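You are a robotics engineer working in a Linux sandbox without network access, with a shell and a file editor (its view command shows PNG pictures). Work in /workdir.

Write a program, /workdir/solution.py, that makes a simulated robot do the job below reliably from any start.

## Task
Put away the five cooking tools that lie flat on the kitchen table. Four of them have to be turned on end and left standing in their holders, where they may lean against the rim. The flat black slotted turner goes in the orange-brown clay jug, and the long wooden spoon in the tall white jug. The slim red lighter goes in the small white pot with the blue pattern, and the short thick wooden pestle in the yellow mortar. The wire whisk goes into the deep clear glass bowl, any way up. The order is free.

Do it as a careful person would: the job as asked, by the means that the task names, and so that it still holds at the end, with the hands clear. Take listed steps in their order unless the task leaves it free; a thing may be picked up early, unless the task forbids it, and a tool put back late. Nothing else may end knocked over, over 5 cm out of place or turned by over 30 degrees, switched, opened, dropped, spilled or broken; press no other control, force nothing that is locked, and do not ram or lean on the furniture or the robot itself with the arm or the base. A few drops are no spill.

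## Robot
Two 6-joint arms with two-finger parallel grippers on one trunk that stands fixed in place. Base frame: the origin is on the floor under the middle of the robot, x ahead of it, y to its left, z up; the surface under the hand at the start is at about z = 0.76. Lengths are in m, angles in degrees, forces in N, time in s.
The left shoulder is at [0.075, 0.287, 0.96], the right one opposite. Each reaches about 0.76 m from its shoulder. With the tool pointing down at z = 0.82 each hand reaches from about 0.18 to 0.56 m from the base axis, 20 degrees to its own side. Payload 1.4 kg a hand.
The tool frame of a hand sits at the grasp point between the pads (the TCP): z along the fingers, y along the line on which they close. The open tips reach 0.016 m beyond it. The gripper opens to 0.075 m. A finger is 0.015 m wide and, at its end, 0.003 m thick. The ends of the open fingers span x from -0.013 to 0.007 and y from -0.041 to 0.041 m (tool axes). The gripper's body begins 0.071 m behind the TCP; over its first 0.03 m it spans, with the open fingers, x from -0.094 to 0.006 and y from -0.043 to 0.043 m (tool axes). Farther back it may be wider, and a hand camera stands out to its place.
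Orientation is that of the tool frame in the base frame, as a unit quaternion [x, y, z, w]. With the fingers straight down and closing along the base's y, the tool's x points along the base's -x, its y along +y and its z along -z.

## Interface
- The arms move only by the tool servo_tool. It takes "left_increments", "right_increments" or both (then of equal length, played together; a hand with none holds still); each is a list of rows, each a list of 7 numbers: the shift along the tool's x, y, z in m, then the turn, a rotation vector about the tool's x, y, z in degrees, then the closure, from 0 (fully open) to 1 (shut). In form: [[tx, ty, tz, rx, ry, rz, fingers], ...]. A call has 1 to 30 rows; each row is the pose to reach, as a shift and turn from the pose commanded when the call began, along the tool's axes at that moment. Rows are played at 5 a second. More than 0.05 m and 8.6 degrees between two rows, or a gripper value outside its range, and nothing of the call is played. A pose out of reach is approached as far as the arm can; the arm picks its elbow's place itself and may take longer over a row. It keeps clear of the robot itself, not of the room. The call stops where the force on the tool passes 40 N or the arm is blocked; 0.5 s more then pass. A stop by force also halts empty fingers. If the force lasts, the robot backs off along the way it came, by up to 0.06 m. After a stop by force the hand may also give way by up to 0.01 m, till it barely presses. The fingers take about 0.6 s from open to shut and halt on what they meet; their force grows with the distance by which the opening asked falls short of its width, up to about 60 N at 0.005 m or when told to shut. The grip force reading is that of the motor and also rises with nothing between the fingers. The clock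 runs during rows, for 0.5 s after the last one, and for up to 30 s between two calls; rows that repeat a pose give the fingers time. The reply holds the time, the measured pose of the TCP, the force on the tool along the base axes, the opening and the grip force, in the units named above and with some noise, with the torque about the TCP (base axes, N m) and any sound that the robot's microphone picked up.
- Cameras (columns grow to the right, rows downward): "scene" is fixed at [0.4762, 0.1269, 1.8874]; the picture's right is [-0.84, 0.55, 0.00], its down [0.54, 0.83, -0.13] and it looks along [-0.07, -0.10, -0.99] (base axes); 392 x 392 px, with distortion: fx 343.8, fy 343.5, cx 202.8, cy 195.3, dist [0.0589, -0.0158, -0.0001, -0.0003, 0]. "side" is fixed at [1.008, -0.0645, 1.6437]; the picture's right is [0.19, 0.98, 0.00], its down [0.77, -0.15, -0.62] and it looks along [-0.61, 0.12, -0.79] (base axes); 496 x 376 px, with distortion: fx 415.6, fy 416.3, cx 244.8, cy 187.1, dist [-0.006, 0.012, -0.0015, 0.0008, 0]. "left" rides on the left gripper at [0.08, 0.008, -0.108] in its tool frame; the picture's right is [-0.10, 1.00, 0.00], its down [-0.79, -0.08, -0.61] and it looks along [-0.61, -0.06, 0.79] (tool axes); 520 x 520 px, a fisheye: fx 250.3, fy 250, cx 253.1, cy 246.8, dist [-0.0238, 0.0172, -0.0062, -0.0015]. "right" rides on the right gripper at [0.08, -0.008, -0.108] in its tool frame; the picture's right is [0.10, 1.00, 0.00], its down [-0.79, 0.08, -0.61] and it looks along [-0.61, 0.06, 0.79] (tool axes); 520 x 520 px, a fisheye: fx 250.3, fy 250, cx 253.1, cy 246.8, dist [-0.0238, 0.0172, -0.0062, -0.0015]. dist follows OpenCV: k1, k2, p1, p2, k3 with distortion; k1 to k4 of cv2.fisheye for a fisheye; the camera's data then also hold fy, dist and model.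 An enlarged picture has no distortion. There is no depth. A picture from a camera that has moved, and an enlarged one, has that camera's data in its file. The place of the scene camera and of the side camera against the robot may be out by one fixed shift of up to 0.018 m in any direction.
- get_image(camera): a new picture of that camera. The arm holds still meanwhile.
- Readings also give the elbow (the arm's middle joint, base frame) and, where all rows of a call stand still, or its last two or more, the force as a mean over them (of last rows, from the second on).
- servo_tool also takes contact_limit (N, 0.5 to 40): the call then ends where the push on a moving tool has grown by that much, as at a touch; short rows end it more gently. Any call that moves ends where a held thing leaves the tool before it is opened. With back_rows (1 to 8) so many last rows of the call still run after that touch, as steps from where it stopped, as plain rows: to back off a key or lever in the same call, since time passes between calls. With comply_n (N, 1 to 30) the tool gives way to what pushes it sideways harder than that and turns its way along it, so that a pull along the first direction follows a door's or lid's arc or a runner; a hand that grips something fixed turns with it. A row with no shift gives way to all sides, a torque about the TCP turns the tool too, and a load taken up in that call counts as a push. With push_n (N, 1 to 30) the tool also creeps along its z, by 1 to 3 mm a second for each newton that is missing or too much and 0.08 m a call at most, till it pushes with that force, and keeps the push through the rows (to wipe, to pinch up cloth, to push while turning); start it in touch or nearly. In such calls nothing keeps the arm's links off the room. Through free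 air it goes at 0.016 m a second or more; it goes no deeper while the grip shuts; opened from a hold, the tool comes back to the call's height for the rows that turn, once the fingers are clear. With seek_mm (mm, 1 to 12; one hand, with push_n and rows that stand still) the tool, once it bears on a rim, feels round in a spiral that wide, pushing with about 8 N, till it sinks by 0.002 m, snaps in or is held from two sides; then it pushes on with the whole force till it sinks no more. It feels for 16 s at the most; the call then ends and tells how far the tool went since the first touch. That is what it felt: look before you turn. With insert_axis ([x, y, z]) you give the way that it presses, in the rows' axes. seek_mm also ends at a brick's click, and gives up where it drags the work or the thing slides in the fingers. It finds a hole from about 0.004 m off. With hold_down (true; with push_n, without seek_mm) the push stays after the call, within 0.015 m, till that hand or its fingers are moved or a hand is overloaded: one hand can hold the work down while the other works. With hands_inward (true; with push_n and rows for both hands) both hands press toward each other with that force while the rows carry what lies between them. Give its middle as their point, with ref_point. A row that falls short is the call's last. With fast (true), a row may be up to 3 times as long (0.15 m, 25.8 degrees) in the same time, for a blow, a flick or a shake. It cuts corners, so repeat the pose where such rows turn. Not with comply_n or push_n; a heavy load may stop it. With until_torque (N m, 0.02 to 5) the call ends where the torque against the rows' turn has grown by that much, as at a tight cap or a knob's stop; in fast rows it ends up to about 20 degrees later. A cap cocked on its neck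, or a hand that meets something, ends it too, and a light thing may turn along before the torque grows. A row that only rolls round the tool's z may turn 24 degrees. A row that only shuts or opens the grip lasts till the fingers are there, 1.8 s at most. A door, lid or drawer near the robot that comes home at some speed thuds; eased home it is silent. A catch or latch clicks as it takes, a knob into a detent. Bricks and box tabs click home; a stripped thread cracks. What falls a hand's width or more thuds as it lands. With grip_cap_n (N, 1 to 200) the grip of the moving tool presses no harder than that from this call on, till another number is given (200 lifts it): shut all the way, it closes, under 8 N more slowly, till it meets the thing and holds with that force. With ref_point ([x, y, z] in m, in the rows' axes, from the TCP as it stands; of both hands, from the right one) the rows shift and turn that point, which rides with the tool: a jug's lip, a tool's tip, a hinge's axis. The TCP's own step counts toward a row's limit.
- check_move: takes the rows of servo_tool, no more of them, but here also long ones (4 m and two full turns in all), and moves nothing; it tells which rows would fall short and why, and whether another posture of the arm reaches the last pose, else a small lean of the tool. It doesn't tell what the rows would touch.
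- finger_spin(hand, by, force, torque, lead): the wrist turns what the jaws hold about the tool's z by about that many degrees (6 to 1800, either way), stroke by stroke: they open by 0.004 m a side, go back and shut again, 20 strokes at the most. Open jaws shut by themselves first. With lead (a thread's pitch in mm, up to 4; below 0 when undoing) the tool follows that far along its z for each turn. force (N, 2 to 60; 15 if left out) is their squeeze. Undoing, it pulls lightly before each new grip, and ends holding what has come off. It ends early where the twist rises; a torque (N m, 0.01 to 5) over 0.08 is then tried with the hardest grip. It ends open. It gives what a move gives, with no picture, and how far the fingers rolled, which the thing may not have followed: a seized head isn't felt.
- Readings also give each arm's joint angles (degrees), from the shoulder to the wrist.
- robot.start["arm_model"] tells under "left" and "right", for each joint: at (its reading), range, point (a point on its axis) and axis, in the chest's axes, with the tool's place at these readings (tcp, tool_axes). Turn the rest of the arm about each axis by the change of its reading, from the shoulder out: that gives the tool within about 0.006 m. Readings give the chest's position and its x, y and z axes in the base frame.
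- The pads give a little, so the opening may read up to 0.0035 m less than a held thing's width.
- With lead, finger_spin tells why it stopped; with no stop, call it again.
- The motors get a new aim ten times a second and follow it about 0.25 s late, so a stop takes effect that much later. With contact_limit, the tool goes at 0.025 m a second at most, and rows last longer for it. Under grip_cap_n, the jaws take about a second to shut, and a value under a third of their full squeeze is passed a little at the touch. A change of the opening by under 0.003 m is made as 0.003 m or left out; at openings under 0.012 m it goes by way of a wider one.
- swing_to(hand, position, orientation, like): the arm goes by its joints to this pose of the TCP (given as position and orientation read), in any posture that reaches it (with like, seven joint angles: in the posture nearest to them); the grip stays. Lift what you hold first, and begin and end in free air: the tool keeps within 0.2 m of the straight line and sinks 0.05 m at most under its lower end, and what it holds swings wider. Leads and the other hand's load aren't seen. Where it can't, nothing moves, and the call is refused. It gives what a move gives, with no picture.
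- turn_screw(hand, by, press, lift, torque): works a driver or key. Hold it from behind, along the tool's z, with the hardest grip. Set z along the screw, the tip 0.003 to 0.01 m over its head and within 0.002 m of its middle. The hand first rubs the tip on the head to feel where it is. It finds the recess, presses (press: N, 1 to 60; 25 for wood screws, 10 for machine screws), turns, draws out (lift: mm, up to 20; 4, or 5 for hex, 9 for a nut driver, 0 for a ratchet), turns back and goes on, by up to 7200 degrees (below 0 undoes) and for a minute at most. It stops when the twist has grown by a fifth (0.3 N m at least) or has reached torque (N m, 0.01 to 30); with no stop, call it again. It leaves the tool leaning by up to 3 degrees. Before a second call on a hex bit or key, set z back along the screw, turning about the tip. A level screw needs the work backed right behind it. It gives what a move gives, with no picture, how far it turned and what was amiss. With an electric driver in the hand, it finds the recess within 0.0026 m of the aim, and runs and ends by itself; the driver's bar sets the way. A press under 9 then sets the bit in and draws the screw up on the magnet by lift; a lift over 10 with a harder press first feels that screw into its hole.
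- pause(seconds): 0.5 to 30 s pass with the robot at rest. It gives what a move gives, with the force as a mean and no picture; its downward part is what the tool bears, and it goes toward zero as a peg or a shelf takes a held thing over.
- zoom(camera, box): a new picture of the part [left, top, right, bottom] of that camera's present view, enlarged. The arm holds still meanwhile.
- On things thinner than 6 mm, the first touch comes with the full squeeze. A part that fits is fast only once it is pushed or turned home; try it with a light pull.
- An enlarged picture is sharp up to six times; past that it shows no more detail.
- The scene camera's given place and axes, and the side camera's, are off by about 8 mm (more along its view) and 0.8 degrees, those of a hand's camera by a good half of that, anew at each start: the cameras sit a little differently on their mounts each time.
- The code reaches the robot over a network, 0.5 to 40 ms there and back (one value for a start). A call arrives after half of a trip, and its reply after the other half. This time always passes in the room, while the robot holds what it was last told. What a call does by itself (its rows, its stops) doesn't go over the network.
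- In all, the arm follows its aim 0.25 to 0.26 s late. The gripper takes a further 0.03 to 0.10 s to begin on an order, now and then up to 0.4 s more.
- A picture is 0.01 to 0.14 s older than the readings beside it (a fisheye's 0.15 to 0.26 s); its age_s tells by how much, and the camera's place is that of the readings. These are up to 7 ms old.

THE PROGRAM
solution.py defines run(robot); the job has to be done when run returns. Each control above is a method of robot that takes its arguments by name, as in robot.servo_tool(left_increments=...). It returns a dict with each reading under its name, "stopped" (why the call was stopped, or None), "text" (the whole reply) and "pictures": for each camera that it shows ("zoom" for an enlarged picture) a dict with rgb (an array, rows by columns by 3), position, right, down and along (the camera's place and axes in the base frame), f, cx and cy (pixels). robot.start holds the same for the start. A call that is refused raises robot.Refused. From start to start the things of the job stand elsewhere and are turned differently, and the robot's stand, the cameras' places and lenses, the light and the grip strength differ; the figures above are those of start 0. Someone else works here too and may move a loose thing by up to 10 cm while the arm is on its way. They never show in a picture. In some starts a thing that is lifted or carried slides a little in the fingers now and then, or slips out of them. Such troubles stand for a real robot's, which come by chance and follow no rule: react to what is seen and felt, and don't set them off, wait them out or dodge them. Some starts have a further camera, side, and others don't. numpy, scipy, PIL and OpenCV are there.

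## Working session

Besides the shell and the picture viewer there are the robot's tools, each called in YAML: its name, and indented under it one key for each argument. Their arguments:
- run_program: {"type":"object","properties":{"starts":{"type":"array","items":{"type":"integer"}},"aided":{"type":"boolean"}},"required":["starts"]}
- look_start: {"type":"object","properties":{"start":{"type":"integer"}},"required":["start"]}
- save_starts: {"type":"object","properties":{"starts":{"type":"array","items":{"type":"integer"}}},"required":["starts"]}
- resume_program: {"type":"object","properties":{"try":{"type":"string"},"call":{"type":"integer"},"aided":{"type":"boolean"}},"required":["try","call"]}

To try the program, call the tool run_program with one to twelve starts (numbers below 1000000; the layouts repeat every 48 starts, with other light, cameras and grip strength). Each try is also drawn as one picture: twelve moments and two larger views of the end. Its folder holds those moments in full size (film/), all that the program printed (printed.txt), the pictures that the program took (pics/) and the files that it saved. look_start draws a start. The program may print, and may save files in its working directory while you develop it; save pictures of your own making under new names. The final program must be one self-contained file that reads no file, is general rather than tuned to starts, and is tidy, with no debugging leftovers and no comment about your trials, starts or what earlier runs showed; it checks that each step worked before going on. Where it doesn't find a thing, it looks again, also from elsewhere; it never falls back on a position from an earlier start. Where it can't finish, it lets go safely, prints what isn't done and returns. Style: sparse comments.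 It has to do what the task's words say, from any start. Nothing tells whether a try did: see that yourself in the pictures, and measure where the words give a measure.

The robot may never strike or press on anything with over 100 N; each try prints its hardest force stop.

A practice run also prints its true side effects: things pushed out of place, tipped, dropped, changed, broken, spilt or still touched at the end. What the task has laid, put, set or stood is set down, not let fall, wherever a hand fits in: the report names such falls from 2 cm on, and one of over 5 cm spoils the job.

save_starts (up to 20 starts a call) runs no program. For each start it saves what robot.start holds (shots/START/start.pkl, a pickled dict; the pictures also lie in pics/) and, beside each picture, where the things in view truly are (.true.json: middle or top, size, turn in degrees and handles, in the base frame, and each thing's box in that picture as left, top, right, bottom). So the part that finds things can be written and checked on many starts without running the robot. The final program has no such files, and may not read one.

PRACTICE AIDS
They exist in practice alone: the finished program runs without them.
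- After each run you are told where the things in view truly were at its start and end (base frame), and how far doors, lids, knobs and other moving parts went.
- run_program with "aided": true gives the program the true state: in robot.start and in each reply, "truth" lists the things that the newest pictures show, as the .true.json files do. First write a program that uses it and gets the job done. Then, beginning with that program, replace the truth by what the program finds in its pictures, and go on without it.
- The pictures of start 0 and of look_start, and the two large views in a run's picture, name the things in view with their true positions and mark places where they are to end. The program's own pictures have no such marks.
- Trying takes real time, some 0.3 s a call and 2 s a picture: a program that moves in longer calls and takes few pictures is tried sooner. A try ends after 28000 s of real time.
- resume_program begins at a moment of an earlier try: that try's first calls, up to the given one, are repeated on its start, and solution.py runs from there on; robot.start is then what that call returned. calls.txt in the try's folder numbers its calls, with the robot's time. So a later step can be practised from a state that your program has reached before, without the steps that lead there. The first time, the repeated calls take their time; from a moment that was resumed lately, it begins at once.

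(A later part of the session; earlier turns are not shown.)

```bash
cd /workdir/dev; cat dv.py common.py t11.py t24.py | head -150; ls /workdir/runs; cat /workdir/runs/009_start192/notes.txt | cut -c1-230
```

```text
from common import *
import time
for f in sorted(glob.glob('/workdir/dev/src/*.py')): exec(compile(open(f).read(),f,'exec'))
np.set_printoptions(precision=2,suppress=True,linewidth=200)
def true_world(i):
    T=truth(i%48)
    if i%48+48<60: T={**truth(i%48+48),**T}
    W={}
    for n,k,add in [('clay jug','clay jug_goal',90),('white jug','milk jug_goal',0),('pot','lighter pot_goal',0),('mortar','mortar_goal',0)]:
        if k in T: W[n]=Vessel(n,pose(np.r_[T[k]['top'][:2],TABLE],turn(np.radians(T[k]['yaw']+add)*UP)))
    if 'white jug' not in W and 'milk jug' in T:
        t=T['milk jug']; a=np.radians(t['yaw']); W['white jug']=Vessel('white jug',pose(np.r_[t['centre'][:2],TABLE]-0.013*level(a),turn(a*UP)))
    W['bowl']=Vessel('bowl',pose(np.r_[T['glass bowl']['centre'][:2],TABLE]))
    for n,k,add in [('turner','turner',0),('spoon','wooden spoon',0),('whisk','whisk',0),('pestle','pestle',-90),('lighter','lighter',-90)]:
        t=T[k]; R=turn([0,0,np.radians(t['yaw']+add+(180 if n=='pestle' and t['tilt']>90 else 0))])
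        W[n]=Tool(n,pose(np.r_[t['centre'][:2],TABLE+(0.004 if n=='pestle' and t['centre'][2]>0.78 else 0)]-R[:,0]*TOOLS[n][-1,0]/2,R))
    return W
def rgb(v): return np.clip(np.exp(v.log)-25,0,255).astype(np.uint8)
def draw(v,P,im=None,k=2,col=(0,255,0)):
    if im is None: im=cv2.resize(rgb(v),None,fx=k,fy=k,interpolation=cv2.INTER_CUBIC)
    for u in v.project(P): 
        if np.abs(u).max()<5000: cv2.circle(im,tuple(int(x) for x in np.round((u+0.5)*k-0.5)),1,col,-1)
    return im
RUNS=[f'006_start{i}' for i in [97,102,105,106,108,109,136,137,138,140,141,143]]+[f'005_start{i}' for i in (0,3,4,5)]
class Replay:
    """feeds recorded survey pictures"""
    def __init__(s,run):
        s.start,s.log=runlog(run); s.rig=Rig(s)
    def zoom(s,**k): return s.cur
    get_image=zoom
    def pause(s,**k): return s.rig.reply
    def views(s,tags=('tile','side','calib')):
        F=[];H=[]
        for n,t,k,o in s.log:
            s.cur=o
            if n=='servo_tool': s.rig.reply=o
            elif t in tags and n=='zoom': F.append(s.rig.zoom(k['camera'],np.array([.5,0,.8]),.5)); F[-1].cam=k['camera']
            elif t in tags and n=='get_image' and k['camera'] in('left','right'): H.append(s.rig.hand_view(s.rig.arms[k['camera']=='right']))
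        return F,H
import pickle, json, numpy as np, cv2, glob
def load(i):
    return pickle.load(open(f'/workdir/shots/{i}/start.pkl','rb'))
def truth(i):
    T={}
    for f in glob.glob(f'/workdir/shots/{i}/pics/*.true.json'):
        for t in json.load(open(f))['things']:
            n=t['name']+('' if 'centre' in t else '_goal')
            T[n]=t
    return T
def grid(ims,cols):
    h=max(i.shape[0] for i in ims); w=max(i.shape[1] for i in ims)
    rows=(len(ims)+cols-1)//cols
    G=np.zeros((rows*h,cols*w,3),np.uint8)
    for k,i in enumerate(ims):
        r,c=divmod(k,cols); G[r*h:r*h+i.shape[0],c*w:c*w+i.shape[1]]=i
    return G
def save(name,rgb): cv2.imwrite('/workdir/view/'+name,rgb[...,::-1])
from scipy.spatial.transform import Rotation as Rot
from scipy.optimize import least_squares
def camR(c): return np.array([c['right'],c['down'],c['along']],float).T
def proj(c,P,R=None,p=None):
    R=camR(c) if R is None else R; p=np.array(c['position']) if p is None else p
    q=(np.asarray(P,float)-p)@R
    m=c.get('model'); d=c.get('dist')
    if m=='fisheye':
        r=np.hypot(q[...,0],q[...,1])+1e-12; th=np.arctan2(r,q[...,2]); t2=th*th
        s=th*(1+t2*(d[0]+t2*(d[1]+t2*(d[2]+t2*d[3]))))/r
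        x,y=q[...,0]*s,q[...,1]*s
    else:
        x,y=q[...,0]/q[...,2],q[...,1]/q[...,2]
        if m=='radial':
            r2=x*x+y*y; k=1+r2*(d[0]+r2*(d[1]+r2*d[4]))
            x,y=x*k+2*d[2]*x*y+d[3]*(r2+2*x*x), y*k+d[2]*(r2+2*y*y)+2*d[3]*x*y
    return np.stack([c['cx']+c['f']*x,c['cy']+c.get('fy',c['f'])*y],-1)
def corners(t):
    s=np.array(t['size'])/2
    C=np.array([[a,b,c] for a in(-1,1) for b in(-1,1) for c in(-1,1)])*s
    return Rot.from_euler('z',t['yaw'],degrees=True).apply(C)+t['centre']
def boxpose(c,things,verbose=False):
    th=[t for t in things if 'box' in t and t.get('tilt')==0]
    H,W=c['rgb'].shape[:2]
    def res(x):
        R=Rot.from_rotvec(x[:3]).as_matrix()@camR(c); p=np.array(c['position'])+x[3:]
        o=[]
        for t in th:
            uv=proj(c,corners(t),R,p); b=np.r_[uv.min(0),uv.max(0)]
            ok=(np.array(t['box'])>0)&(np.array(t['box'])<[W-1,H-1,W-1,H-1])
            o+=list((b-t['box'])[ok])
        return np.r_[o,x[3:]/0.02]
    r=least_squares(res,np.zeros(6),loss='soft_l1')
    return r.x,r.fun[:-3],len(th)
def runlog(name):
    return pickle.load(open(f'/workdir/runs/{name}/log.pkl','rb'))[:2]
def pic(o): return list(o['pictures'].values())[0]
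def ortho(cams,z,x0,x1,y0,y1,res):
    X,Y=np.meshgrid(np.arange(x0,x1,res),np.arange(y0,y1,res),indexing='ij')
    P=np.stack([X,Y,0*X+z],-1); acc=0; W=1e-6
    for c in cams:
        uv=proj(c,P).astype(np.float32); h,w=c['rgb'].shape[:2]
        wt=np.clip(np.minimum(np.minimum(uv[...,0],w-1-uv[...,0]),np.minimum(uv[...,1],h-1-uv[...,1])),0,30)[...,None]
        acc=acc+wt*cv2.remap(c['rgb'],uv[...,0],uv[...,1],cv2.INTER_LINEAR); W=W+wt
    return (acc/W).astype(np.uint8)
# anchor things on the truth, register all views, store
from dv import *
import sys
def load_run(r,fresh=False):
    i=int(r.split('start')[1]); W=true_world(i); R=Replay(r); rig=R.rig; F,H=R.views()
    fn=f'/tmp/anch{i}.pkl'
    U=[e for _,e in rig.fixed.values()]+[v.error for v in H]+[u for a in rig.arms for u in (a.offsets,a.shift,a.seat)]
    things=list(W.values())
    if not fresh:
        x,m,Ms=pickle.load(open(fn,'rb'))
        for u,v in zip(U,x): u.x=v
        for a,v in zip(rig.arms,m): a.mount=v
        for t in things: t.M=Ms[t.name]
        for v in F+H: v.update()
    def store(): pickle.dump(([u.x for u in U],[a.mount for a in rig.arms],{t.name:t.M for t in things}),open(fn,'wb'))
    return rig,F,H,things,U,store
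if __name__=='__main__':
  for r in RUNS[:12][int(sys.argv[1])::2]:
    rig,F,H,things,U,store=load_run(r,True)
    for cam,(l,e) in rig.fixed.items():
        V=[v for v in F if v.cam==cam]; C=V[0].given
        e.x=climb([Sight(v,t,things) for v in V for t in things],lambda x:C@inverse(step(x))@inverse(C),spread(0.7,12),blurs=(10,6,3,1.5))
    for v in F: v.update()
    for a in rig.arms: rig.seat_camera(a,[v for v in H if v.arm is a][:4])
    for v in H: register(v,things,spread(4,12),(6,4,2,1))
    fit(F+H,things,{},U,(5,4,3,3,2,2))
    for v in H: register(v,things,spread(1,4),(3,1.5,1))
    M0={t.name:t.M for t in things}
    fit(F+H,things,{t.name:spread((3,1,1),(1.5,1.5,0.5)) if t.name in TOOLS else spread((0,0,3),(1,1,0)) for t in things},U,(5,4,3,3,2,2))
    store()
    print(r,'view err',np.round([np.degrees(np.linalg.norm(v.error.x[:3])) for v in H],1),np.round([1000*np.linalg.norm(v.error.x[3:]) for v in H]),[(a.shift.x*1000).round() for a in rig.arms])
    print('   ',' '.join(f'{t.name[:3]} {match(t,F,things)[0]:.2f} {match(t,H,things)[0]:.2f} {((t.M-M0[t.name])[:3,3]*1000).round().astype(int)}' for t in things),flush=True)
from t22 import *
def note(*a): pass
import dv; dv.note=note
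class FT:
    def __init__(s,W): s.x=min(W['turner'].balls()[0][:,0].min(),W['spoon'].balls()[0][:,0].min(),W['pestle'].balls()[0][:,0].min())-0.02
    def inset(s,p): return np.minimum(p[...,0]-s.x,0.46-p[...,1])
    def bare(s,p): return s.inset(p)
if __name__=='__main__':
  for i in range(int(sys.argv[1]),48,2):
    W=world(i); o=f'{i:2d}'; t0=time.time(); tb=FT(W)
    for n in HOLDERS:
        for rep in range(3):
            Ps=[Planner(a,list(W.values()),tb,[]) for a in rig.arms]; holder=W[HOLDERS[n]]
            p=plan_for(W[n],holder,Ps)
            if p.arm is None or p.cost==np.inf: o+=f' {n[:3]} NONE'; break
            P=Ps[p.arm.name=='right']; G=grip_poses(W[n],p.grip)[0][0]
004_start0
005_start0
005_start3
005_start4
005_start5
006_start102
006_start105
006_start106
006_start108
006_start109
006_start136
006_start137
006_start138
006_start140
006_start141
006_start143
006_start97
007_start27
007_start35
008_start27
009_start192
009_start198
009_start201
009_start204
#10 c1 search mortar (3.549 0.692 0.487 0.465 0.205 0.118) [mortar mid [ 0.678 -0.262  0.846] x [ 0.999  0.038 -0.   ]]
#10 c2 search clay jug (2.112 0.852 0.234 0.215 0.146 0.044) [clay jug mid [0.595 0.116 0.926] x [ 1. -0. -0.]]
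#10 c5 search turner (1.822 0.892 0.741 0.712 0.639 0.541) [turner mid [0.301 0.201 0.774] x [-0.06   0.998  0.   ] err [ 1 -2  4] true yaw 94.0 tilt 0]
#10 c6 search lighter (1.784 1.747 1.132 0.806 0.799 0.616) [lighter mid [0.494 0.024 0.766] x [-0.03   1.     0.001] err [-1  7  0] true yaw 0.0 tilt 90]
#10 c8 search whisk (2.478 1.904 1.444 1.121 1.096 1.036) [whisk mid [0.441 0.282 0.78 ] x [-0.077  0.997 -0.006] err [ 3 -1 -7] true yaw 94.0 tilt 0]
#50 c29 search mortar (2.488 0.265 0.111 0.049 0.039 -0.004) [mortar mid [ 0.681 -0.259  0.846] x [0.997 0.073 0.   ]]
#50 c34 search clay jug (2.404 0.202 0.177 0.117 0.064 -0.009) [clay jug mid [0.594 0.12  0.926] x [1.    0.005 0.   ]]
#50 c39 search white jug (2.074 1.772 0.116 0.038 0.018 -0.026) [white jug mid [ 0.59  -0.043  0.912] x [ 0.997 -0.079  0.   ]]
#50 c44 search pot (2.818 0.674 0.658 0.156 0.101 0.097) [pot mid [ 0.449 -0.149  0.856] x [ 1.    0.01 -0.  ]]
#50 c48 search bowl (2.314 0.921 0.568 0.230 0.121 0.117) [bowl mid [0.585 0.335 0.831] x [ 1.    -0.003  0.   ]]
#50 c53 search turner (2.105 0.806 0.348 0.229 0.209 0.139) [turner mid [0.297 0.204 0.774] x [-0.07   0.998  0.002] err [-3  1  4] true yaw 94.0 tilt 0]
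#50 c58 search lighter (2.072 1.780 1.210 0.837 0.449 0.322) [lighter mid [0.494 0.018 0.766] x [ 0.012 -1.     0.002] err [-1  1  0] true yaw 0.0 tilt 90]
#50 c63 search whisk (2.052 1.368 1.259 0.966 0.949 0.032) [whisk mid [0.437 0.286 0.781] x [-0.075  0.997 -0.001] err [-1  3 -6] true yaw 94.0 tilt 0]
#50 c68 search spoon (2.036 1.629 1.530 1.147 1.069 0.068) [spoon mid [ 0.353 -0.18   0.769] x [-0.008 -1.    -0.004] err [ 0  0 -1] true yaw -91.0 tilt 10]
#50 c74 search pestle (1.845 1.269 1.176 1.112 0.652 0.422) [pestle mid [ 0.367 -0.302  0.776] x [-0.992 -0.126 -0.018] err [ 1  0 -7] true yaw -84.0 tilt 87]
#50 c81 survey morta=0.528 clay =0.453 turne=0.542 light=0.446 whisk=0.443 white=0.395 pot=0.491 bowl=0.338 spoon=0.369 pestl=0.278 ([-0.6  2.  -2.6  3.8 -0.1  0.3] [ 1.167 -0.11  -0.608 -1.11   1.723  0.993]) ([ 0.586 -0.528  0.8
#58 c81 review morta=0.530 clay =0.452 turne=0.544 light=0.450 whisk=0.435 white=0.396 pot=0.490 bowl=0.341 spoon=0.373 pestl=0.281
#58 c82 plan pestle 3.693 right [ 0.145 -0.349 -0.14   1.     2.   ] 0
#59 c82 route [159.2 145.4 118.4 125.4 117.2 102.1  66.   20.2]
#62 c83 bias right [-0.12  -0.141  0.048  1.638 -0.858 -1.299]
#64 c83 vessel mortar 61 0.615
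#64 c83 vessel clay jug 99 0.426
#64 c83 vessel white jug 7 0.246
#64 c83 vessel pot 237 0.564
#64 c83 vessel bowl 98 0.368
#64 c84 track pestle 0.236 (0.279 0.135 0.096) [pestle mid [ 0.373 -0.3    0.777] x [-0.996 -0.092 -0.   ] err [ 7  2 -6] true yaw -84.0 tilt 87]
#65 c84 descend 0.055 [-4.7  1.8 -1.3]
#66 c84 descend 0.020 [ 7.3 -1.2  4. ]
#67 c84 descend 0.008 [ 0.504 -0.044  0.236]
#68 c84 descend 0 [ 0.4 -0.4  4.9]
#69 c85 shut 0.023 0.023
#72 c85 bias right [-0.1 -0.2  0.1  4.3  0.4 -1.3]
#74 c85 gauge (0.384 220) [12.4 -2.3  1.2  1.3 -0.4  3.4] [pestle mid [ 0.358 -0.302  0.824] x [-0.992 -0.102  0.069] err [ 1  1 -5] true yaw -83.0 tilt 85]
#74 c85 placing 2.343
#74 c86 route [20.3 38.  77.6 68.9 65.9 58.6 40.2 49.6]
#78 c86 bias right [ 0.221  0.117 -0.234  1.048  1.947  2.173]
#80 c87 track mortar 0.438 (0.435) [mortar mid [ 0.683 -0.257  0.846] x [0.996 0.094 0.   ]]
#80 c87 gauge (0.244 282) [ -1.1   3.3   2.9 -16.7  -1.2   3.5] [pestle mid [ 0.658 -0.276  0.94 ] x [-0.184 -0.279  0.943] err [  7   6 -12] true yaw 58.0 tilt 22]
#80 c87 placing inf
#80 PRINT Trying again: the pestle can't be brought into the mortar as it is held
#80 c87 lay 0.668
#80 c88 route [40.4 44.2 46.4 45.4 53.9 61.  45.2 39.6]
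#83 c88 bias right [0.1 0.4 0.1 1.2 3.6 2.3]
#85 c88 gauge (0.431 204) [-6.9 -4.2 -2.8 14.8 -0.3  0.8] [pestle mid [ 0.468 -0.371  0.835] x [-0.54  -0.837  0.087] err [ 3  4 -4] true yaw -33.0 tilt 85]
#86 c88 descend 0.055 [-3.7  0.6 -9.8]
#87 c88 descend 0.012 [ 1.8 -1.  10.1]
#88 c88 descend 0 [0.574 0.087 0.843]
#89 c88 descend -0.006 [0.6 0.4 6.7]
#95 c89 bias right [0.1 0.1 0.3 0.2 3.5 0.6]
#97 c90 track pestle 0.201 (0.141 0.101 0.096) [pestle mid [ 0.467 -0.365  0.773] x [-0.502 -0.865 -0.007] err [ 2  0 -3] true yaw -33.0 tilt 92]
#97 c90 route [ 33.1  59.7 128.1  97.9 117.4  83.1 108.6 158.6]
#106 c91 review morta=0.486 clay =0.451 turne=0.544 light=0.448 whisk=0.438 white=0.398 pot=0.489 bowl=0.334 spoon=0.134 pestl=0.354
#128 c98 search spoon (2.305 1.531 1.461 1.307 1.195 0.119) [spoon mid [ 0.358 -0.181  0.769] x [-0.053 -0.999 -0.004] err [ 1 -1  1] true yaw -94.0 tilt 13]
#128 c98 plan pestle 0.057 right [ 0.13  0.    0.   -1.    0.  ] 0
#129 c98 route [155.1 116.9  81.3 100.7 135.4 113.6  55.7  35.4]
#132 c98 bias right [0. 0. 0. 0. 0. 0.]
#134 c99 vessel mortar 89 0.564
#134 c99 vessel clay jug 0 0
#134 c99 vessel white jug 48 0.465
#134 c99 vessel pot 195 0.585
#134 c99 vessel bowl 0 0
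#134 c100 track pestle 0.196 (0.228 0.196 0.087) [pestle mid [ 0.468 -0.362  0.77 ] x [-0.517 -0.856 -0.01 ] err [ 3  3 -6] true yaw -33.0 tilt 92]
#135 c100 descend 0.055 [-1.111 -0.155 -0.625]
#136 c100 descend 0.020 [ 0.703 -0.223 -0.756]
#137 c100 descend 0.008 [-0.244  1.352  0.348]
#138 c100 descend 0 [-0.3  1.   6.1]
#139 c100 shut 0.023 0.023
#142 c100 bias right [0. 0. 0. 0. 0. 0.]
#144 c100 gauge (0.345 274) [-11.   -3.1   0.3  -0.4  -1.    2.7] [pestle mid [ 0.458 -0.357  0.812] x [-0.507 -0.86   0.053] err [ 3  1 -2] true yaw -32.0 tilt 89]
#144 c100 placing 0.257
#144 c101 route [30.5 39.1 46.4 46.1 51.4 40.9 39.3 50.3]
#147 c101 bias right [0. 0. 0. 0. 0. 0.]
#149 c101 track mortar 0.384 (0.380 0.082) [mortar mid [ 0.682 -0.26   0.846] x [0.986 0.167 0.   ]]
#149 c102 gauge (0.160 269) [ 5.3  2.9 -0.8 -8.9  2.2  3. ] [pestle mid [ 0.697 -0.278  0.955] x [ 0.303 -0.271  0.914] err [ 3 10 -1] true yaw 121.0 tilt 21]
#149 c102 placing 0.443
#151 c102 descend 0.083 [-0.273 -0.438  0.976]
#152 c102 descend 0.048 [-0.264  0.125 -2.001]
#153 c102 descend 0.025 [0.61  0.403 0.605]
#155 c102 bias right [ 0.   0.1 -0.3  1.8 -4.8 -1.1]
#157 c102 vessel mortar 152 0.568
#157 c102 vessel clay jug 126 0.557
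#157 c102 vessel white jug 216 0.473
#157 c102 vessel pot 200 0.585
#157 c102 vessel bowl 10 0.316
#157 c102 gauge (0.246 179) [  4.4 -10.7  -0.5  -2.9  -1.7   4.3] [pestle mid [ 0.708 -0.286  0.878] x [ 0.083 -0.278  0.957] err [ 8  6 -5] true yaw 116.0 tilt 19]
#158 c102 descend 0.012 [-1.193 -0.238 -1.168]
#159 c102 descend 0 [-1.6  0.4 -3.1]
#160 c102 descend -0.006 [ 4.  -0.2  9. ]
#166 c102 bias right [ 0.033  0.204 -0.175  1.023 -2.19   1.398]
#168 c103 standing 0.356 [pestle mid [ 0.716 -0.289  0.849] x [ 0.522 -0.293  0.801] err [5 2 0] true yaw 122.0 tilt 41]
#168 c103 route [ 26.1 116.1 153.1 172.6 130.9 133.  139.8 158.6]
#177 c103 review morta=0.446 clay =0.452 turne=0.544 light=0.445 whisk=0.440 white=0.395 pot=0.489 bowl=0.340 spoon=0.363 pestl=0.287
#177 c104 plan whisk 0.359 left [ 0.105 -0.175  0.     1.     0.   ] 0
#178 c104 route [140.6 159.7 167.9 205.1 205.7 176.1  81.2  24.3]
#181 c104 bias left [-0.762  0.176  0.095 -1.205 -0.435 -0.377]
#183 c104 vessel mortar 0 0
#183 c104 vessel clay jug 213 0.513
#183 c104 vessel white jug 83 0.516
#183 c104 vessel pot 0 0
#183 c104 vessel bowl 140 0.434
#183 c106 track whisk 0.400 (0.403 0.308) [whisk mid [0.436 0.283 0.781] x [-0.093  0.996 -0.001] err [-2  0 -6] true yaw 94.0 tilt 0]
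#184 c106 descend 0.055 [-3.5  1.  -2.6]
#185 c106 descend 0.020 [1.968 0.686 1.912]
#187 c106 bias left [-1.053  0.215  0.213 -0.593 -0.439 -1.989]
#188 c106 descend 0.008 [-0.395 -0.028 -0.591]
#189 c106 descend 0 [-1.762  0.07  -0.828]
#190 c106 shut 0.021 0.019
#193 c106 bias left [-1.188  0.42   0.134  0.242 -1.447 -0.619]
#195 c106 gauge (0.424 186) [ 9.7 -0.3  0.1  1.2 -0.6 -2.3] [whisk mid [0.43  0.286 0.826] x [-0.091  0.996  0.017] err [-3  2 -7] true yaw 94.0 tilt 2]
#195 c106 placing 0.203
#195 c107 route [24.4 39.2 54.9 52.4 45.6 51.1 54.6 48.2]
#198 c107 bias left [-0.323  0.077 -0.317 -0.433  2.182 -1.19 ]
#200 c107 track bowl 0.380 (0.380 0.097 0.073) [bowl mid [0.583 0.334 0.831] x [ 0.999 -0.035  0.   ]]
#200 c108 gauge (0.456 155) [-1.9 -2.5  0.5 -3.9  0.8  1.7] [whisk mid [0.584 0.403 0.938] x [-0.03   0.888  0.459] err [-3  3 -5] true yaw 91.0 tilt 28]
#200 c108 placing 0.860
#202 c108 descend 0.060 [-2.3 -0.4 -9.6]
#203 c108 descend 0.025 [ 0.63  -0.558  1.395]
#204 c108 descend 0.025 [-0.667 -0.174 -1.758]
#206 c108 bias left [-0.6  0.1 -0.2 -2.4  2.4 -3. ]
#208 c108 vessel mortar 0 0
#208 c108 vessel clay jug 159 0.545
#208 c108 vessel white jug 44 0.508
#208 c108 vessel pot 0 0
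#208 c108 vessel bowl 136 0.443
#208 c108 gauge (0.472 172) [-4.8  2.9  0.9 -0.4 -0.9 -0.1] [whisk mid [0.583 0.408 0.881] x [-0.01   0.92   0.391] err [-4  5 -5] true yaw 88.0 tilt 26]
#209 c108 descend 0.012 [2.2 1.5 9. ]
#210 c108 descend 0 [1.8 1.4 5.6]
#216 c108 bias left [-0.9  0.4 -0.1 -1.5  2.2 -4.9]
#218 c109 standing 0.471 [whisk mid [0.585 0.409 0.84 ] x [-0.042  0.899  0.436] err [-3  3 -6] true yaw 90.0 tilt 25]
#218 c110 route [ 19.2  86.7 207.2 256.5 259.6 260.6 245.9 147.1]
#227 c110 review morta=0.449 clay =0.448 turne=0.544 light=0.447 white=0.395 pot=0.488 bowl=0.346 spoon=0.364 pestl=0.274 whisk=0.480
#227 c112 plan lighter 6.064 left [ 0.035  0.349  0.    -1.     1.   ] None
#228 c113 route [148.5 167.7 138.3 103.3 121.3  72.2  51.1  16.4]
#231 c113 bias left [ 0.234  0.421 -0.19  -1.077  1.561 -2.511]
#233 c113 vessel mortar 21 0.719
#233 c113 vessel clay jug 258 0.477
#233 c113 vessel white jug 250 0.447
#233 c113 vessel pot 215 0.576
#233 c113 vessel bowl 37 0.384
#233 c115 track lighter 0.435 (0.439 0.285 0.133) [lighter mid [0.494 0.017 0.767] x [ 0.015 -1.     0.001] err [-1  0  1] true yaw 0.0 tilt 90]
#234 c115 descend 0.055 [ 3.6 -0.8  2. ]
#235 c115 descend 0.020 [-1.237  0.611  0.861]
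#237 c115 bias left [ 0.   0.4 -0.1 -0.7  1.4 -5. ]
#238 c115 descend 0.008 [-3.2  3.4 -3.7]
#239 c115 descend 0 [ 3.5 -1.5  3.9]
#240 c115 shut 0.023 0.021
#243 c115 bias left [ 0.2  0.7 -0.3  0.2  1.8 -3. ]
#245 c116 gauge (0.401 167) [-2.172  0.09  -0.796  1.976  0.714 -0.27 ] [lighter mid [0.493 0.018 0.807] x [ 0.    -1.    -0.016] err [-1  0 -1] true yaw -1.0 tilt 91]
#245 c117 lay 1.098
#245 c118 route [21.  44.2 43.3 44.6 55.3 67.8 47.6 33.2]
#248 c118 bias left [-0.5  0.7  0.5  3.2 -0.3 -1.4]
#250 c119 gauge (0.417 192) [-2.616  0.521 -0.447 -0.354 -0.65   0.816] [lighter mid [0.381 0.125 0.833] x [-0.018 -1.    -0.01 ] err [-2  1 -1] true yaw -1.0 tilt 90]
#251 c119 descend 0.055 [-0.094  0.616 -0.377]
#252 c119 descend 0.012 [ 1.3 -1.9  3.9]
#253 c119 descend 0 [-0.93   0.336 -0.919]
#254 c119 descend -0.006 [-1.1 -0.1  4. ]
#255 c119 descend -0.012 [-0.6  0.9  8.9]
#261 c119 bias left [-0.8  0.7  0.5  4.  -1.6 -1.1]
#263 c120 track lighter 0.492 (0.496 0.359 0.218) [lighter mid [0.38  0.121 0.766] x [-0.004 -1.    -0.004] err [-2  1  0] true yaw 0.0 tilt 90]
#263 c121 route [ 16.5  51.2  86.4 153.7 160.1 142.6 134.5 147.1]
#272 c121 review morta=0.449 clay =0.449 turne=0.543 white=0.387 pot=0.489 bowl=0.342 spoon=0.362 pestl=0.281 whisk=0.483 light=0.599
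#272 c122 plan lighter 0.734 left [ 0.118  0.     0.    -1.     1.   ] 0
#273 c122 route [141.9 177.6 164.5 118.1  75.3  48.8  62.9  25.1]
#276 c123 bias left [-0.5  0.4  0.1  5.6  2.7 -0.9]
#278 c123 vessel mortar 43 0.440
#278 c123 vessel clay jug 226 0.459
#278 c123 vessel white jug 229 0.466
#278 c123 vessel pot 100 0.580
#278 c123 vessel bowl 39 0.402
#278 c124 track lighter 0.594 (0.598 0.455 0.378) [lighter mid [0.38  0.121 0.766] x [ 0.005 -1.    -0.001] err [-2  1  0] true yaw 0.0 tilt 90]
#279 c124 descend 0.055 [ 0.337  1.051 -0.94 ]
#280 c124 descend 0.020 [ 2.413 -1.62   1.276]
#282 c125 bias left [-0.9  0.3  0.3  8.3  1.8 -0.4]
#283 c125 descend 0.008 [-0.611 -0.075  0.141]
#284 c125 descend 0 [-2.938  2.053  0.496]
#285 c125 shut 0.019 0.017
#288 c125 bias left [-1.1  0.6  0.3  7.6  2.5 -0.2]
#290 c125 gauge (0.581 319) [-1.7  1.1 -1.4  0.6 -0.5 -4.5] [lighter mid [0.378 0.122 0.811] x [-0.017 -0.999 -0.038] err [-2  1 -1] true yaw -1.0 tilt 91]
#290 c125 placing 0.718
#290 c126 route [33.5 53.9 50.4 40.8 38.7 42.5 44.9 34.5]
#293 c126 bias left [ 0.4  0.1  0.1  5.9 -2.3 -0.3]
#295 c127 track pot 0.245 (0.245) [pot mid [ 0.45  -0.148  0.856] x [ 1.    -0.017 -0.   ]]
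#295 c127 gauge (0.297 308) [ 9.2  0.4  0.8 -1.7 -2.   3.2] [lighter mid [ 0.445 -0.152  0.952] x [ 0.002 -0.192  0.981] err [ 1 -1  0] true yaw 1.0 tilt 10]
#295 c127 placing 0.749
#297 c127 descend 0.103 [-0.257  0.146 -0.799]
#298 c127 descend 0.068 [ 0.9 -1.   8.5]
#299 c127 descend 0.025 [ 1.467 -0.816  0.972]
#301 c127 bias left [ 0.1 -0.   0.8  3.9 -2.5 -3.9]
#303 c128 vessel mortar 144 0.613
#303 c128 vessel clay jug 93 0.549
#303 c128 vessel white jug 248 0.445
#303 c128 vessel pot 222 0.521
#303 c128 vessel bowl 0 0
#303 c128 gauge (0.291 161) [-5.  -0.4 -0.4 -0.4  0.5  2.1] [lighter mid [ 0.451 -0.152  0.86 ] x [-0.026 -0.181  0.983] err [-1  1  0] true yaw 7.0 tilt 10]
#304 c128 descend 0.012 [-0.754  0.817 -0.918]
#305 c128 descend 0 [-0.353  0.195 -0.797]
#306 c128 descend -0.006 [ 1.3 -1.2  5.1]
#312 c128 bias left [ 0.3  1.2  0.3 -0.6 -3.7 -4.2]
#314 c131 standing 0.140 [lighter mid [ 0.462 -0.163  0.833] x [ 0.132 -0.344  0.93 ] err [0 3 4] true yaw 19.0 tilt 20]
#314 c131 route [ 26.5  65.1  99.8 121.  138.6 136.5 113.2 147.1]
#324 c132 review morta=0.445 clay =0.450 turne=0.545 white=0.387 pot=0.442 bowl=0.339 spoon=0.361 pestl=0.273 whisk=0.484 light=0.456
#324 c132 plan spoon 0.001 right [ 0.185  0.     0.    -1.     0.   ] 0
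#325 c132 route [158.2 141.2 123.3 106.2 100.3 102.6  39.8  19.1]
#328 c133 bias right [ 0.5  0.3  0.7 -3.7 -5.   4. ]
#330 c133 vessel mortar 65 0.559
#330 c133 vessel clay jug 0 0
#330 c133 vessel white jug 118 0.465
#330 c133 vessel pot 258 0.603
#330 c133 vessel bowl 0 0
#330 c135 track spoon 0.447 (0.454 0.351 0.344) [spoon mid [ 0.359 -0.181  0.769] x [-0.052 -0.999 -0.003] err [ 2 -1  1] true yaw -94.0 tilt 13]
#331 c135 descend 0.055 [-4.1 -1.3 -3.7]
#332 c135 descend 0.020 [5.4 1.2 3.5]
#333 c135 descend 0.008 [ 1.271 -0.814  0.282]
#334 c135 descend 0 [-0.657 -0.353  1.2  ]
#335 c135 shut 0.010 0.009
#338 c136 bias right [ 0.4  0.3  0.9 -2.8 -5.7  4.9]
#340 c136 gauge (0.409 228) [ 4.5 -1.4  0.8  2.2 -0.3 -3. ] [spoon mid [ 0.349 -0.183  0.815] x [-0.038 -0.999  0.024] err [ 1 -3 -2] true yaw -93.0 tilt 6]
#340 c136 placing 0.281
#340 c136 route [32.8 61.9 80.6 82.5 47.4 64.7 73.4 35.2]
#344 c137 bias right [0. 0. 0. 0. 0. 0.]
#346 c137 track white jug 0.402 (0.330 0.060) [white jug mid [ 0.591 -0.043  0.912] x [ 0.039 -0.999  0.   ]]
#346 c137 gauge (0.383 256) [ 3.4  1.4 -1.7 -0.2 -1.5  4.1] [spoon mid [ 0.601 -0.04   1.082] x [ 0.192 -0.015  0.981] err [-1  6  6] true yaw -1.0 tilt 80]
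#346 c137 placing 0.242
#348 c137 descend 0.161 [ 0.4 -0.3  7.4]
#349 c137 descend 0.126 [-0.264  1.219 -1.255]
#350 c137 descend 0.025 [2.369 1.766 0.752]
#352 c138 bias right [ 0.094  0.177  0.03   0.459 -2.722 -0.644]
#354 c138 vessel mortar 105 0.578
#354 c138 vessel clay jug 266 0.467
#354 c138 vessel white jug 271 0.402
#354 c138 vessel pot 189 0.533
#354 c138 vessel bowl 65 0.355
#354 c138 gauge (0.343 155) [-4.8 -1.1 -1.1 -1.   0.1  0.3] [spoon mid [ 0.608 -0.044  0.938] x [ 0.137 -0.02   0.99 ] err [0 5 3] true yaw 5.0 tilt 82]
#355 c138 descend 0.012 [-0.7  1.8 -4.1]
#356 c138 descend 0 [-0.2  0.6  5.4]
#362 c138 bias right [-0.1  0.3  0.1  0.7 -5.8 -1.9]
#364 c140 standing 0.334 [spoon mid [ 0.619 -0.039  0.904] x [0.363 0.081 0.928] err [1 4 1] true yaw 11.0 tilt 68]
#364 c140 route [ 22.1  93.4 230.8 236.3 197.8 165.1 133.3 158.7]
#373 c141 review morta=0.451 clay =0.447 turne=0.540 white=0.388 pot=0.447 bowl=0.347 pestl=0.268 whisk=0.483 light=0.451 spoon=0.368
#373 c141 plan turner 0.250 left [ 0.195  0.     0.    -1.     0.   ] 0
#374 c141 route [140.1 128.  119.  129.8 113.5  82.4  38.2  16.5]
#377 c142 bias left [ 0.205 -0.369 -0.242 -0.166  1.067 -0.984]
#379 c142 vessel mortar 0 0
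#379 c142 vessel clay jug 115 0.616
#379 c142 vessel white jug 36 0.601
#379 c142 vessel pot 47 0.627
#379 c142 vessel bowl 80 0.467
#379 c144 track turner 0.588 (0.588 0.508 0.220) [turner mid [0.296 0.202 0.774] x [-0.073  0.997  0.004] err [-4 -1  4] true yaw 94.0 tilt 0]
#380 c144 descend 0.055 [ 0.66  -1.312  0.632]
#381 c144 descend 0.020 [-0.404  0.04  -0.065]
#383 c144 bias left [ 0.213 -0.515 -0.005  0.512  2.223 -2.294]
#384 c144 descend 0.008 [-0.56  -0.318 -0.986]
#385 c144 descend 0 [ 1.053 -0.007  2.661]
#386 c144 shut 0.009 0.009
#389 c144 bias left [ 0.105 -0.615  0.158  1.033  2.566 -1.333]
#391 c144 gauge (0.627 250) [ 2.609 -1.173  0.636 -1.662 -1.146 -1.388] [turner mid [0.292 0.201 0.825] x [-0.083  0.996  0.028] err [-4 -2  5] true yaw 94.0 tilt 0]
#391 c144 placing 0.495
#391 c145 route [44.4 64.6 50.2 42.9 61.  64.9 49.1 46.6]
#395 c146 bias left [ 0.358  0.477  0.214  0.492 -0.012 -1.944]
#397 c146 track clay jug 0.393 (0.331 0.019 0.018) [clay jug mid [0.594 0.119 0.926] x [ 0.184 -0.983  0.   ]]
#397 c147 gauge (0.249 234) [-1.6 -0.5  0.6 10.1 -2.4  2.8] [turner mid [0.601 0.108 1.126] x [ 0.163 -0.142  0.976] err [-4  3 10] true yaw -45.0 tilt 77]
#397 c147 placing 1.071
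#399 c147 descend 0.174 [ 2.4 -0.7 -7.3]
#400 c147 descend 0.139 [ 3.2 -2.  -4.6]
#401 c147 descend 0.025 [ 0.  -0.6 14.3]
#403 c147 bias left [ 0.4  0.3  0.3 -0.1 -5.1 -1.7]
#405 c147 vessel mortar 0 0
#405 c147 vessel clay jug 214 0.491
#405 c147 vessel white jug 256 0.471
#405 c147 vessel pot 139 0.513
#405 c147 vessel bowl 93 0.398
#405 c147 gauge (0.302 174) [ -0.7   0.3  -1.  -10.2   1.6   0. ] [turner mid [0.605 0.104 0.958] x [ 0.114 -0.158  0.981] err [-5  3 -1] true yaw -53.0 tilt 78]
#406 c147 descend 0.012 [ 0.161 -1.926 -1.111]
#407 c147 descend 0 [ 0.549 -0.922  1.349]
#408 c147 descend -0.006 [ 0.467 -0.224  1.436]
#409 c147 descend -0.012 [2.4 0.3 7.1]
#415 c148 bias left [ 0.1  0.5 -0.2 -0.2 -8.5 -0.3]
#417 c149 standing 0.270 [turner mid [0.626 0.093 0.911] x [ 0.366 -0.378  0.851] err [-6  7  3] true yaw -46.0 tilt 59]
#417 c150 route [ 24.5  69.8 188.5 183.8 168.8 137.8 113.2 147.1]
#426 c150 review morta=0.446 clay =0.334 white=0.391 pot=0.447 bowl=0.342 pestl=0.280 whisk=0.500 light=0.454 spoon=0.366 turne=0.371
#426 PRINT The pestle is in the mortar.
#426 PRINT The whisk is in the bowl.
#426 PRINT The lighter is in the pot.
#426 PRINT The spoon is in the white jug.
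#426 PRINT The turner is in the clay jug.
#426 c150 end
```

```bash
cd /workdir/dev; cp -r src src_v2; head -22 /workdir/runs/009_start201/notes.txt | cut -c1-200; cat t30.py; cat t31.py; grep -n "PRINT\|plan\|placing\|STOPPED" /workdir/runs/009_start204/notes.txt | cut -c1-200
```

```text
#10 c1 search mortar (3.291 0.653 0.531 0.284 0.245 0.114) [mortar mid [ 0.693 -0.248  0.847] x [ 1.     0.024 -0.   ]]
#10 c2 search clay jug (1.690 0.770 0.393 0.300 0.158 0.127) [clay jug mid [0.678 0.081 0.926] x [ 0.997  0.072 -0.   ]]
#10 c4 search turner (1.223 1.080 0.922 0.761 0.579 0.474) [turner mid [0.515 0.3   0.775] x [-0.04   0.999 -0.003] err [ 85 120   5] true yaw -90.0 tilt 0]
#10 c6 search lighter (1.743 1.639 1.289 0.964 0.669 0.372) [lighter mid [0.586 0.019 0.765] x [ 0.001 -1.     0.   ] err [-9  2 -1] true yaw 0.0 tilt 90]
#10 c8 search whisk (1.998 1.630 1.397 1.375 1.312 1.217) [whisk mid [0.426 0.172 0.781] x [-0.003 -1.     0.   ] err [-104  -78   -6] true yaw -90.0 tilt 0]
#50 c30 search mortar (2.556 0.288 0.230 0.174 0.022 0.008) [mortar mid [ 0.709 -0.254  0.846] x [ 1.    -0.013 -0.   ]]
#50 c35 search clay jug (2.375 0.162 0.159 0.065 0.060 0.022) [clay jug mid [0.692 0.078 0.926] x [ 0.996  0.094 -0.   ]]
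#50 c40 search white jug (2.361 0.221 0.118 0.020 -0.013 -0.136) [white jug mid [ 0.706 -0.06   0.912] x [ 0.997 -0.076  0.   ]]
#50 c44 search pot (2.936 0.737 0.176 0.128 0.088 0.034) [pot mid [ 0.499 -0.057  0.856] x [ 1.    -0.014 -0.   ]]
#50 c49 search bowl (1.833 0.369 0.306 0.233 0.037 -0.014) [bowl mid [0.699 0.367 0.831] x [1.    0.024 0.   ]]
#50 c55 search turner (0.421 0.417 0.391 0.381 0.348 0.252) [turner mid [0.546 0.263 0.775] x [ 0.057 -0.998 -0.002] err [116  83   5] true yaw -90.0 tilt 0]
#50 c60 search lighter (2.030 1.703 1.102 0.868 0.385 0.102) [lighter mid [0.6   0.014 0.767] x [-0.002 -1.    -0.006] err [ 5 -3  1] true yaw 0.0 tilt 90]
#50 c65 search whisk (1.629 1.467 1.365 1.261 1.251 0.995) [whisk mid [0.435 0.159 0.78 ] x [-0.028 -1.     0.002] err [-95 -91  -7] true yaw -90.0 tilt 0]
#50 c71 search spoon (1.614 1.429 1.311 1.165 1.059 0.903) [spoon mid [ 0.466 -0.212  0.769] x [ 0.998  0.069 -0.005] err [ 8 -2 -1] true yaw 5.0 tilt 10]
#50 c76 search pestle (2.900 2.040 1.624 0.915 0.752 0.623) [pestle mid [ 0.584 -0.185  0.781] x [ 0.141 -0.99   0.022] err [ 5 -1 -2] true yaw 9.0 tilt 87]
#50 c84 survey morta=0.372 clay =0.499 turne=0.267 light=0.488 whisk=0.232 white=0.428 pot=0.553 bowl=0.137 spoon=0.463 pestl=0.280 ([ 0.3  0.6 -2.  -1.5 -1.  -5.3] [-0.6  1.4 -3.   1.3 -0.9 -2.4]) ([
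#58 c84 review morta=0.377 clay =0.501 turne=0.265 light=0.492 whisk=0.227 white=0.428 pot=0.554 bowl=0.138 spoon=0.469 pestl=0.284
#58 c84 plan pestle 3.569 right [ 0.145 -0.175  0.279 -1.     2.   ] 0
#59 c85 route [157.8 153.2 142.4 162.4 186.3 223.  143.3  16.7]
#62 c85 bias right [ 0.039 -0.28  -0.388  1.002 -2.811 -1.025]
#64 c85 vessel mortar 225 0.465
#64 c85 vessel clay jug 67 0.634
from ev import *
e=events('009_start201','survey')[0]
for d in e['views'][:6]: d['M']=Lens(d['picture']).given
V,T,tb=build(e,6); tb=Table(V); W=true_world(201)
print(tb.sides, tb.inset(W['turner'].middle))
K=[]
for n in ('mortar','clay jug'): K.append(find(n,V,K,tb)[0][1])
F=find('turner',V,K,tb)
for s,t in F: print(round(s,2),t.middle,t.M[:3,0],match(t,V,K))
t=W['turner']; settle(t,V,K,spread((0,0,3),(15,15,0)),1000,(4,2,1)); print('true',t.middle,resemblance(t,V,K),match(t,V,K))
c=np.concatenate([v.colours(t.skin(),K,'turner') for v in V]); print(np.median(c,0),likeness(c,'turner').mean())
save('c.png',grid([picture(v,K,[t]) for v in V[1:3]]+[cv2.resize(V[0].picture['rgb'],(520,520))],3))
from t11 import *
import gc,ev
S={}
def add(V,things):
    for t in things:
        for v in V:
            c=v.colours(t.skin(),things,t.name)
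            if len(c)>12: S.setdefault(t.name,[]).append(c)
for r in RUNS[:12]:
    rig=F=H=V=v=None; gc.collect()
    rig,F,H,things,U,store=load_run(r); add(F+H,things)
for r in ('009_start192','009_start198','009_start204'):
    V=None; gc.collect()
    V,T,tb=ev.build(ev.events(r,'survey')[0]); add(V,T)
pickle.dump(S,open('/tmp/colours.pkl','wb'))
for n,L in S.items():
    m=np.array([np.median(c,0) for c in L]); a=np.concatenate(L)
    print(f'{n:10s}',len(L),'view medians 2/50/98:',*[np.percentile(m[:,k],(2,50,98)) for k in range(3)],' points 10/90',*[np.percentile(a[:,k],(10,90)) for k in range(3)],'like',np.percentile([likeness(c,n).mean() for c in L],(2,10,50)))
18:#58 c84 plan pestle 2.325 right [ 0.145 -0.524 -0.14   1.     2.   ] 0
34:#74 c88 placing 0.317
39:#79 c90 placing 0.356
57:#128 c101 plan whisk 4.365 left [ 0.105  0.    -0.14  -1.     0.   ] 0
74:#146 c104 placing 3.723
79:#151 c105 placing 4.135
98:#180 c108 plan lighter 7.504 left [0.014 0.524 0.14  1.    1.   ] 132
115:#198 c111 placing 3.652
120:#203 c113 placing 2.458
139:#232 c118 plan spoon 5.896 right [ 0.185  0.175  0.    -1.     0.   ] 0
155:#248 c121 placing 7.277
160:#254 c123 placing inf
161:#254 PRINT Trying again: the spoon can't be brought into the white jug as it is held
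174:#281 c129 plan spoon 8.215 right [ 0.198 -0.175  0.    -1.     2.   ] 0
190:#297 c132 placing 8.749
195:#303 c133 placing 8.682
200:#308 c135 placing 8.582
205:#313 c136 placing 7.112
210:#318 c138 placing 8.027
214:#323 PRINT Trying again: something is in the way of the right arm
227:#350 c144 plan spoon 8.246 right [ 0.185 -0.349  0.14  -1.     0.   ] 0
243:#366 c148 placing inf
244:#366 PRINT Trying again: the spoon can't be brought into the white jug as it is held
257:#392 c152 plan turner 1.255 left [ 0.205  0.175  0.    -1.     1.   ] 0
274:#410 c156 placing 1.019
279:#416 c157 placing 2.511
284:#421 c159 placing 2.326
289:#426 c160 placing 1.925
309:#477 c172 plan spoon 7.655 right [ 0.185  0.175  0.    -1.     0.   ] 0
325:#493 c175 placing inf
326:#493 PRINT Trying again: the spoon can't be brought into the white jug as it is held
339:#519 c180 plan spoon 7.918 right [ 0.185  0.175 -0.14  -1.     0.   ] 0
355:#535 c183 placing inf
356:#535 PRINT Trying again: the spoon can't be brought into the white jug as it is held
369:#561 c189 plan spoon 8.608 right [ 0.185 -0.349  0.14  -1.     0.   ] 0
385:#577 c192 placing 10.421
387:#579 PRINT Trying again: the right arm fell short
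400:#606 c199 plan spoon 7.813 right [ 0.185  0.175 -0.14  -1.     0.   ] 0
414:#618 c202 STOPPED stopped in row 4 (right hand): the held thing left the tool; the commanded pose is now the measured one
416:#618 PRINT Trying again: the right arm stopped: stopped in row 4 (right hand): the held thing left the tool; the commanded pose is now the measured one
424:#674 PRINT The pestle is in the mortar.
425:#674 PRINT The whisk is in the bowl.
426:#674 PRINT The lighter is in the pot.
427:#674 PRINT The spoon is NOT seen in the white jug.
428:#674 PRINT The turner is in the clay jug.
```

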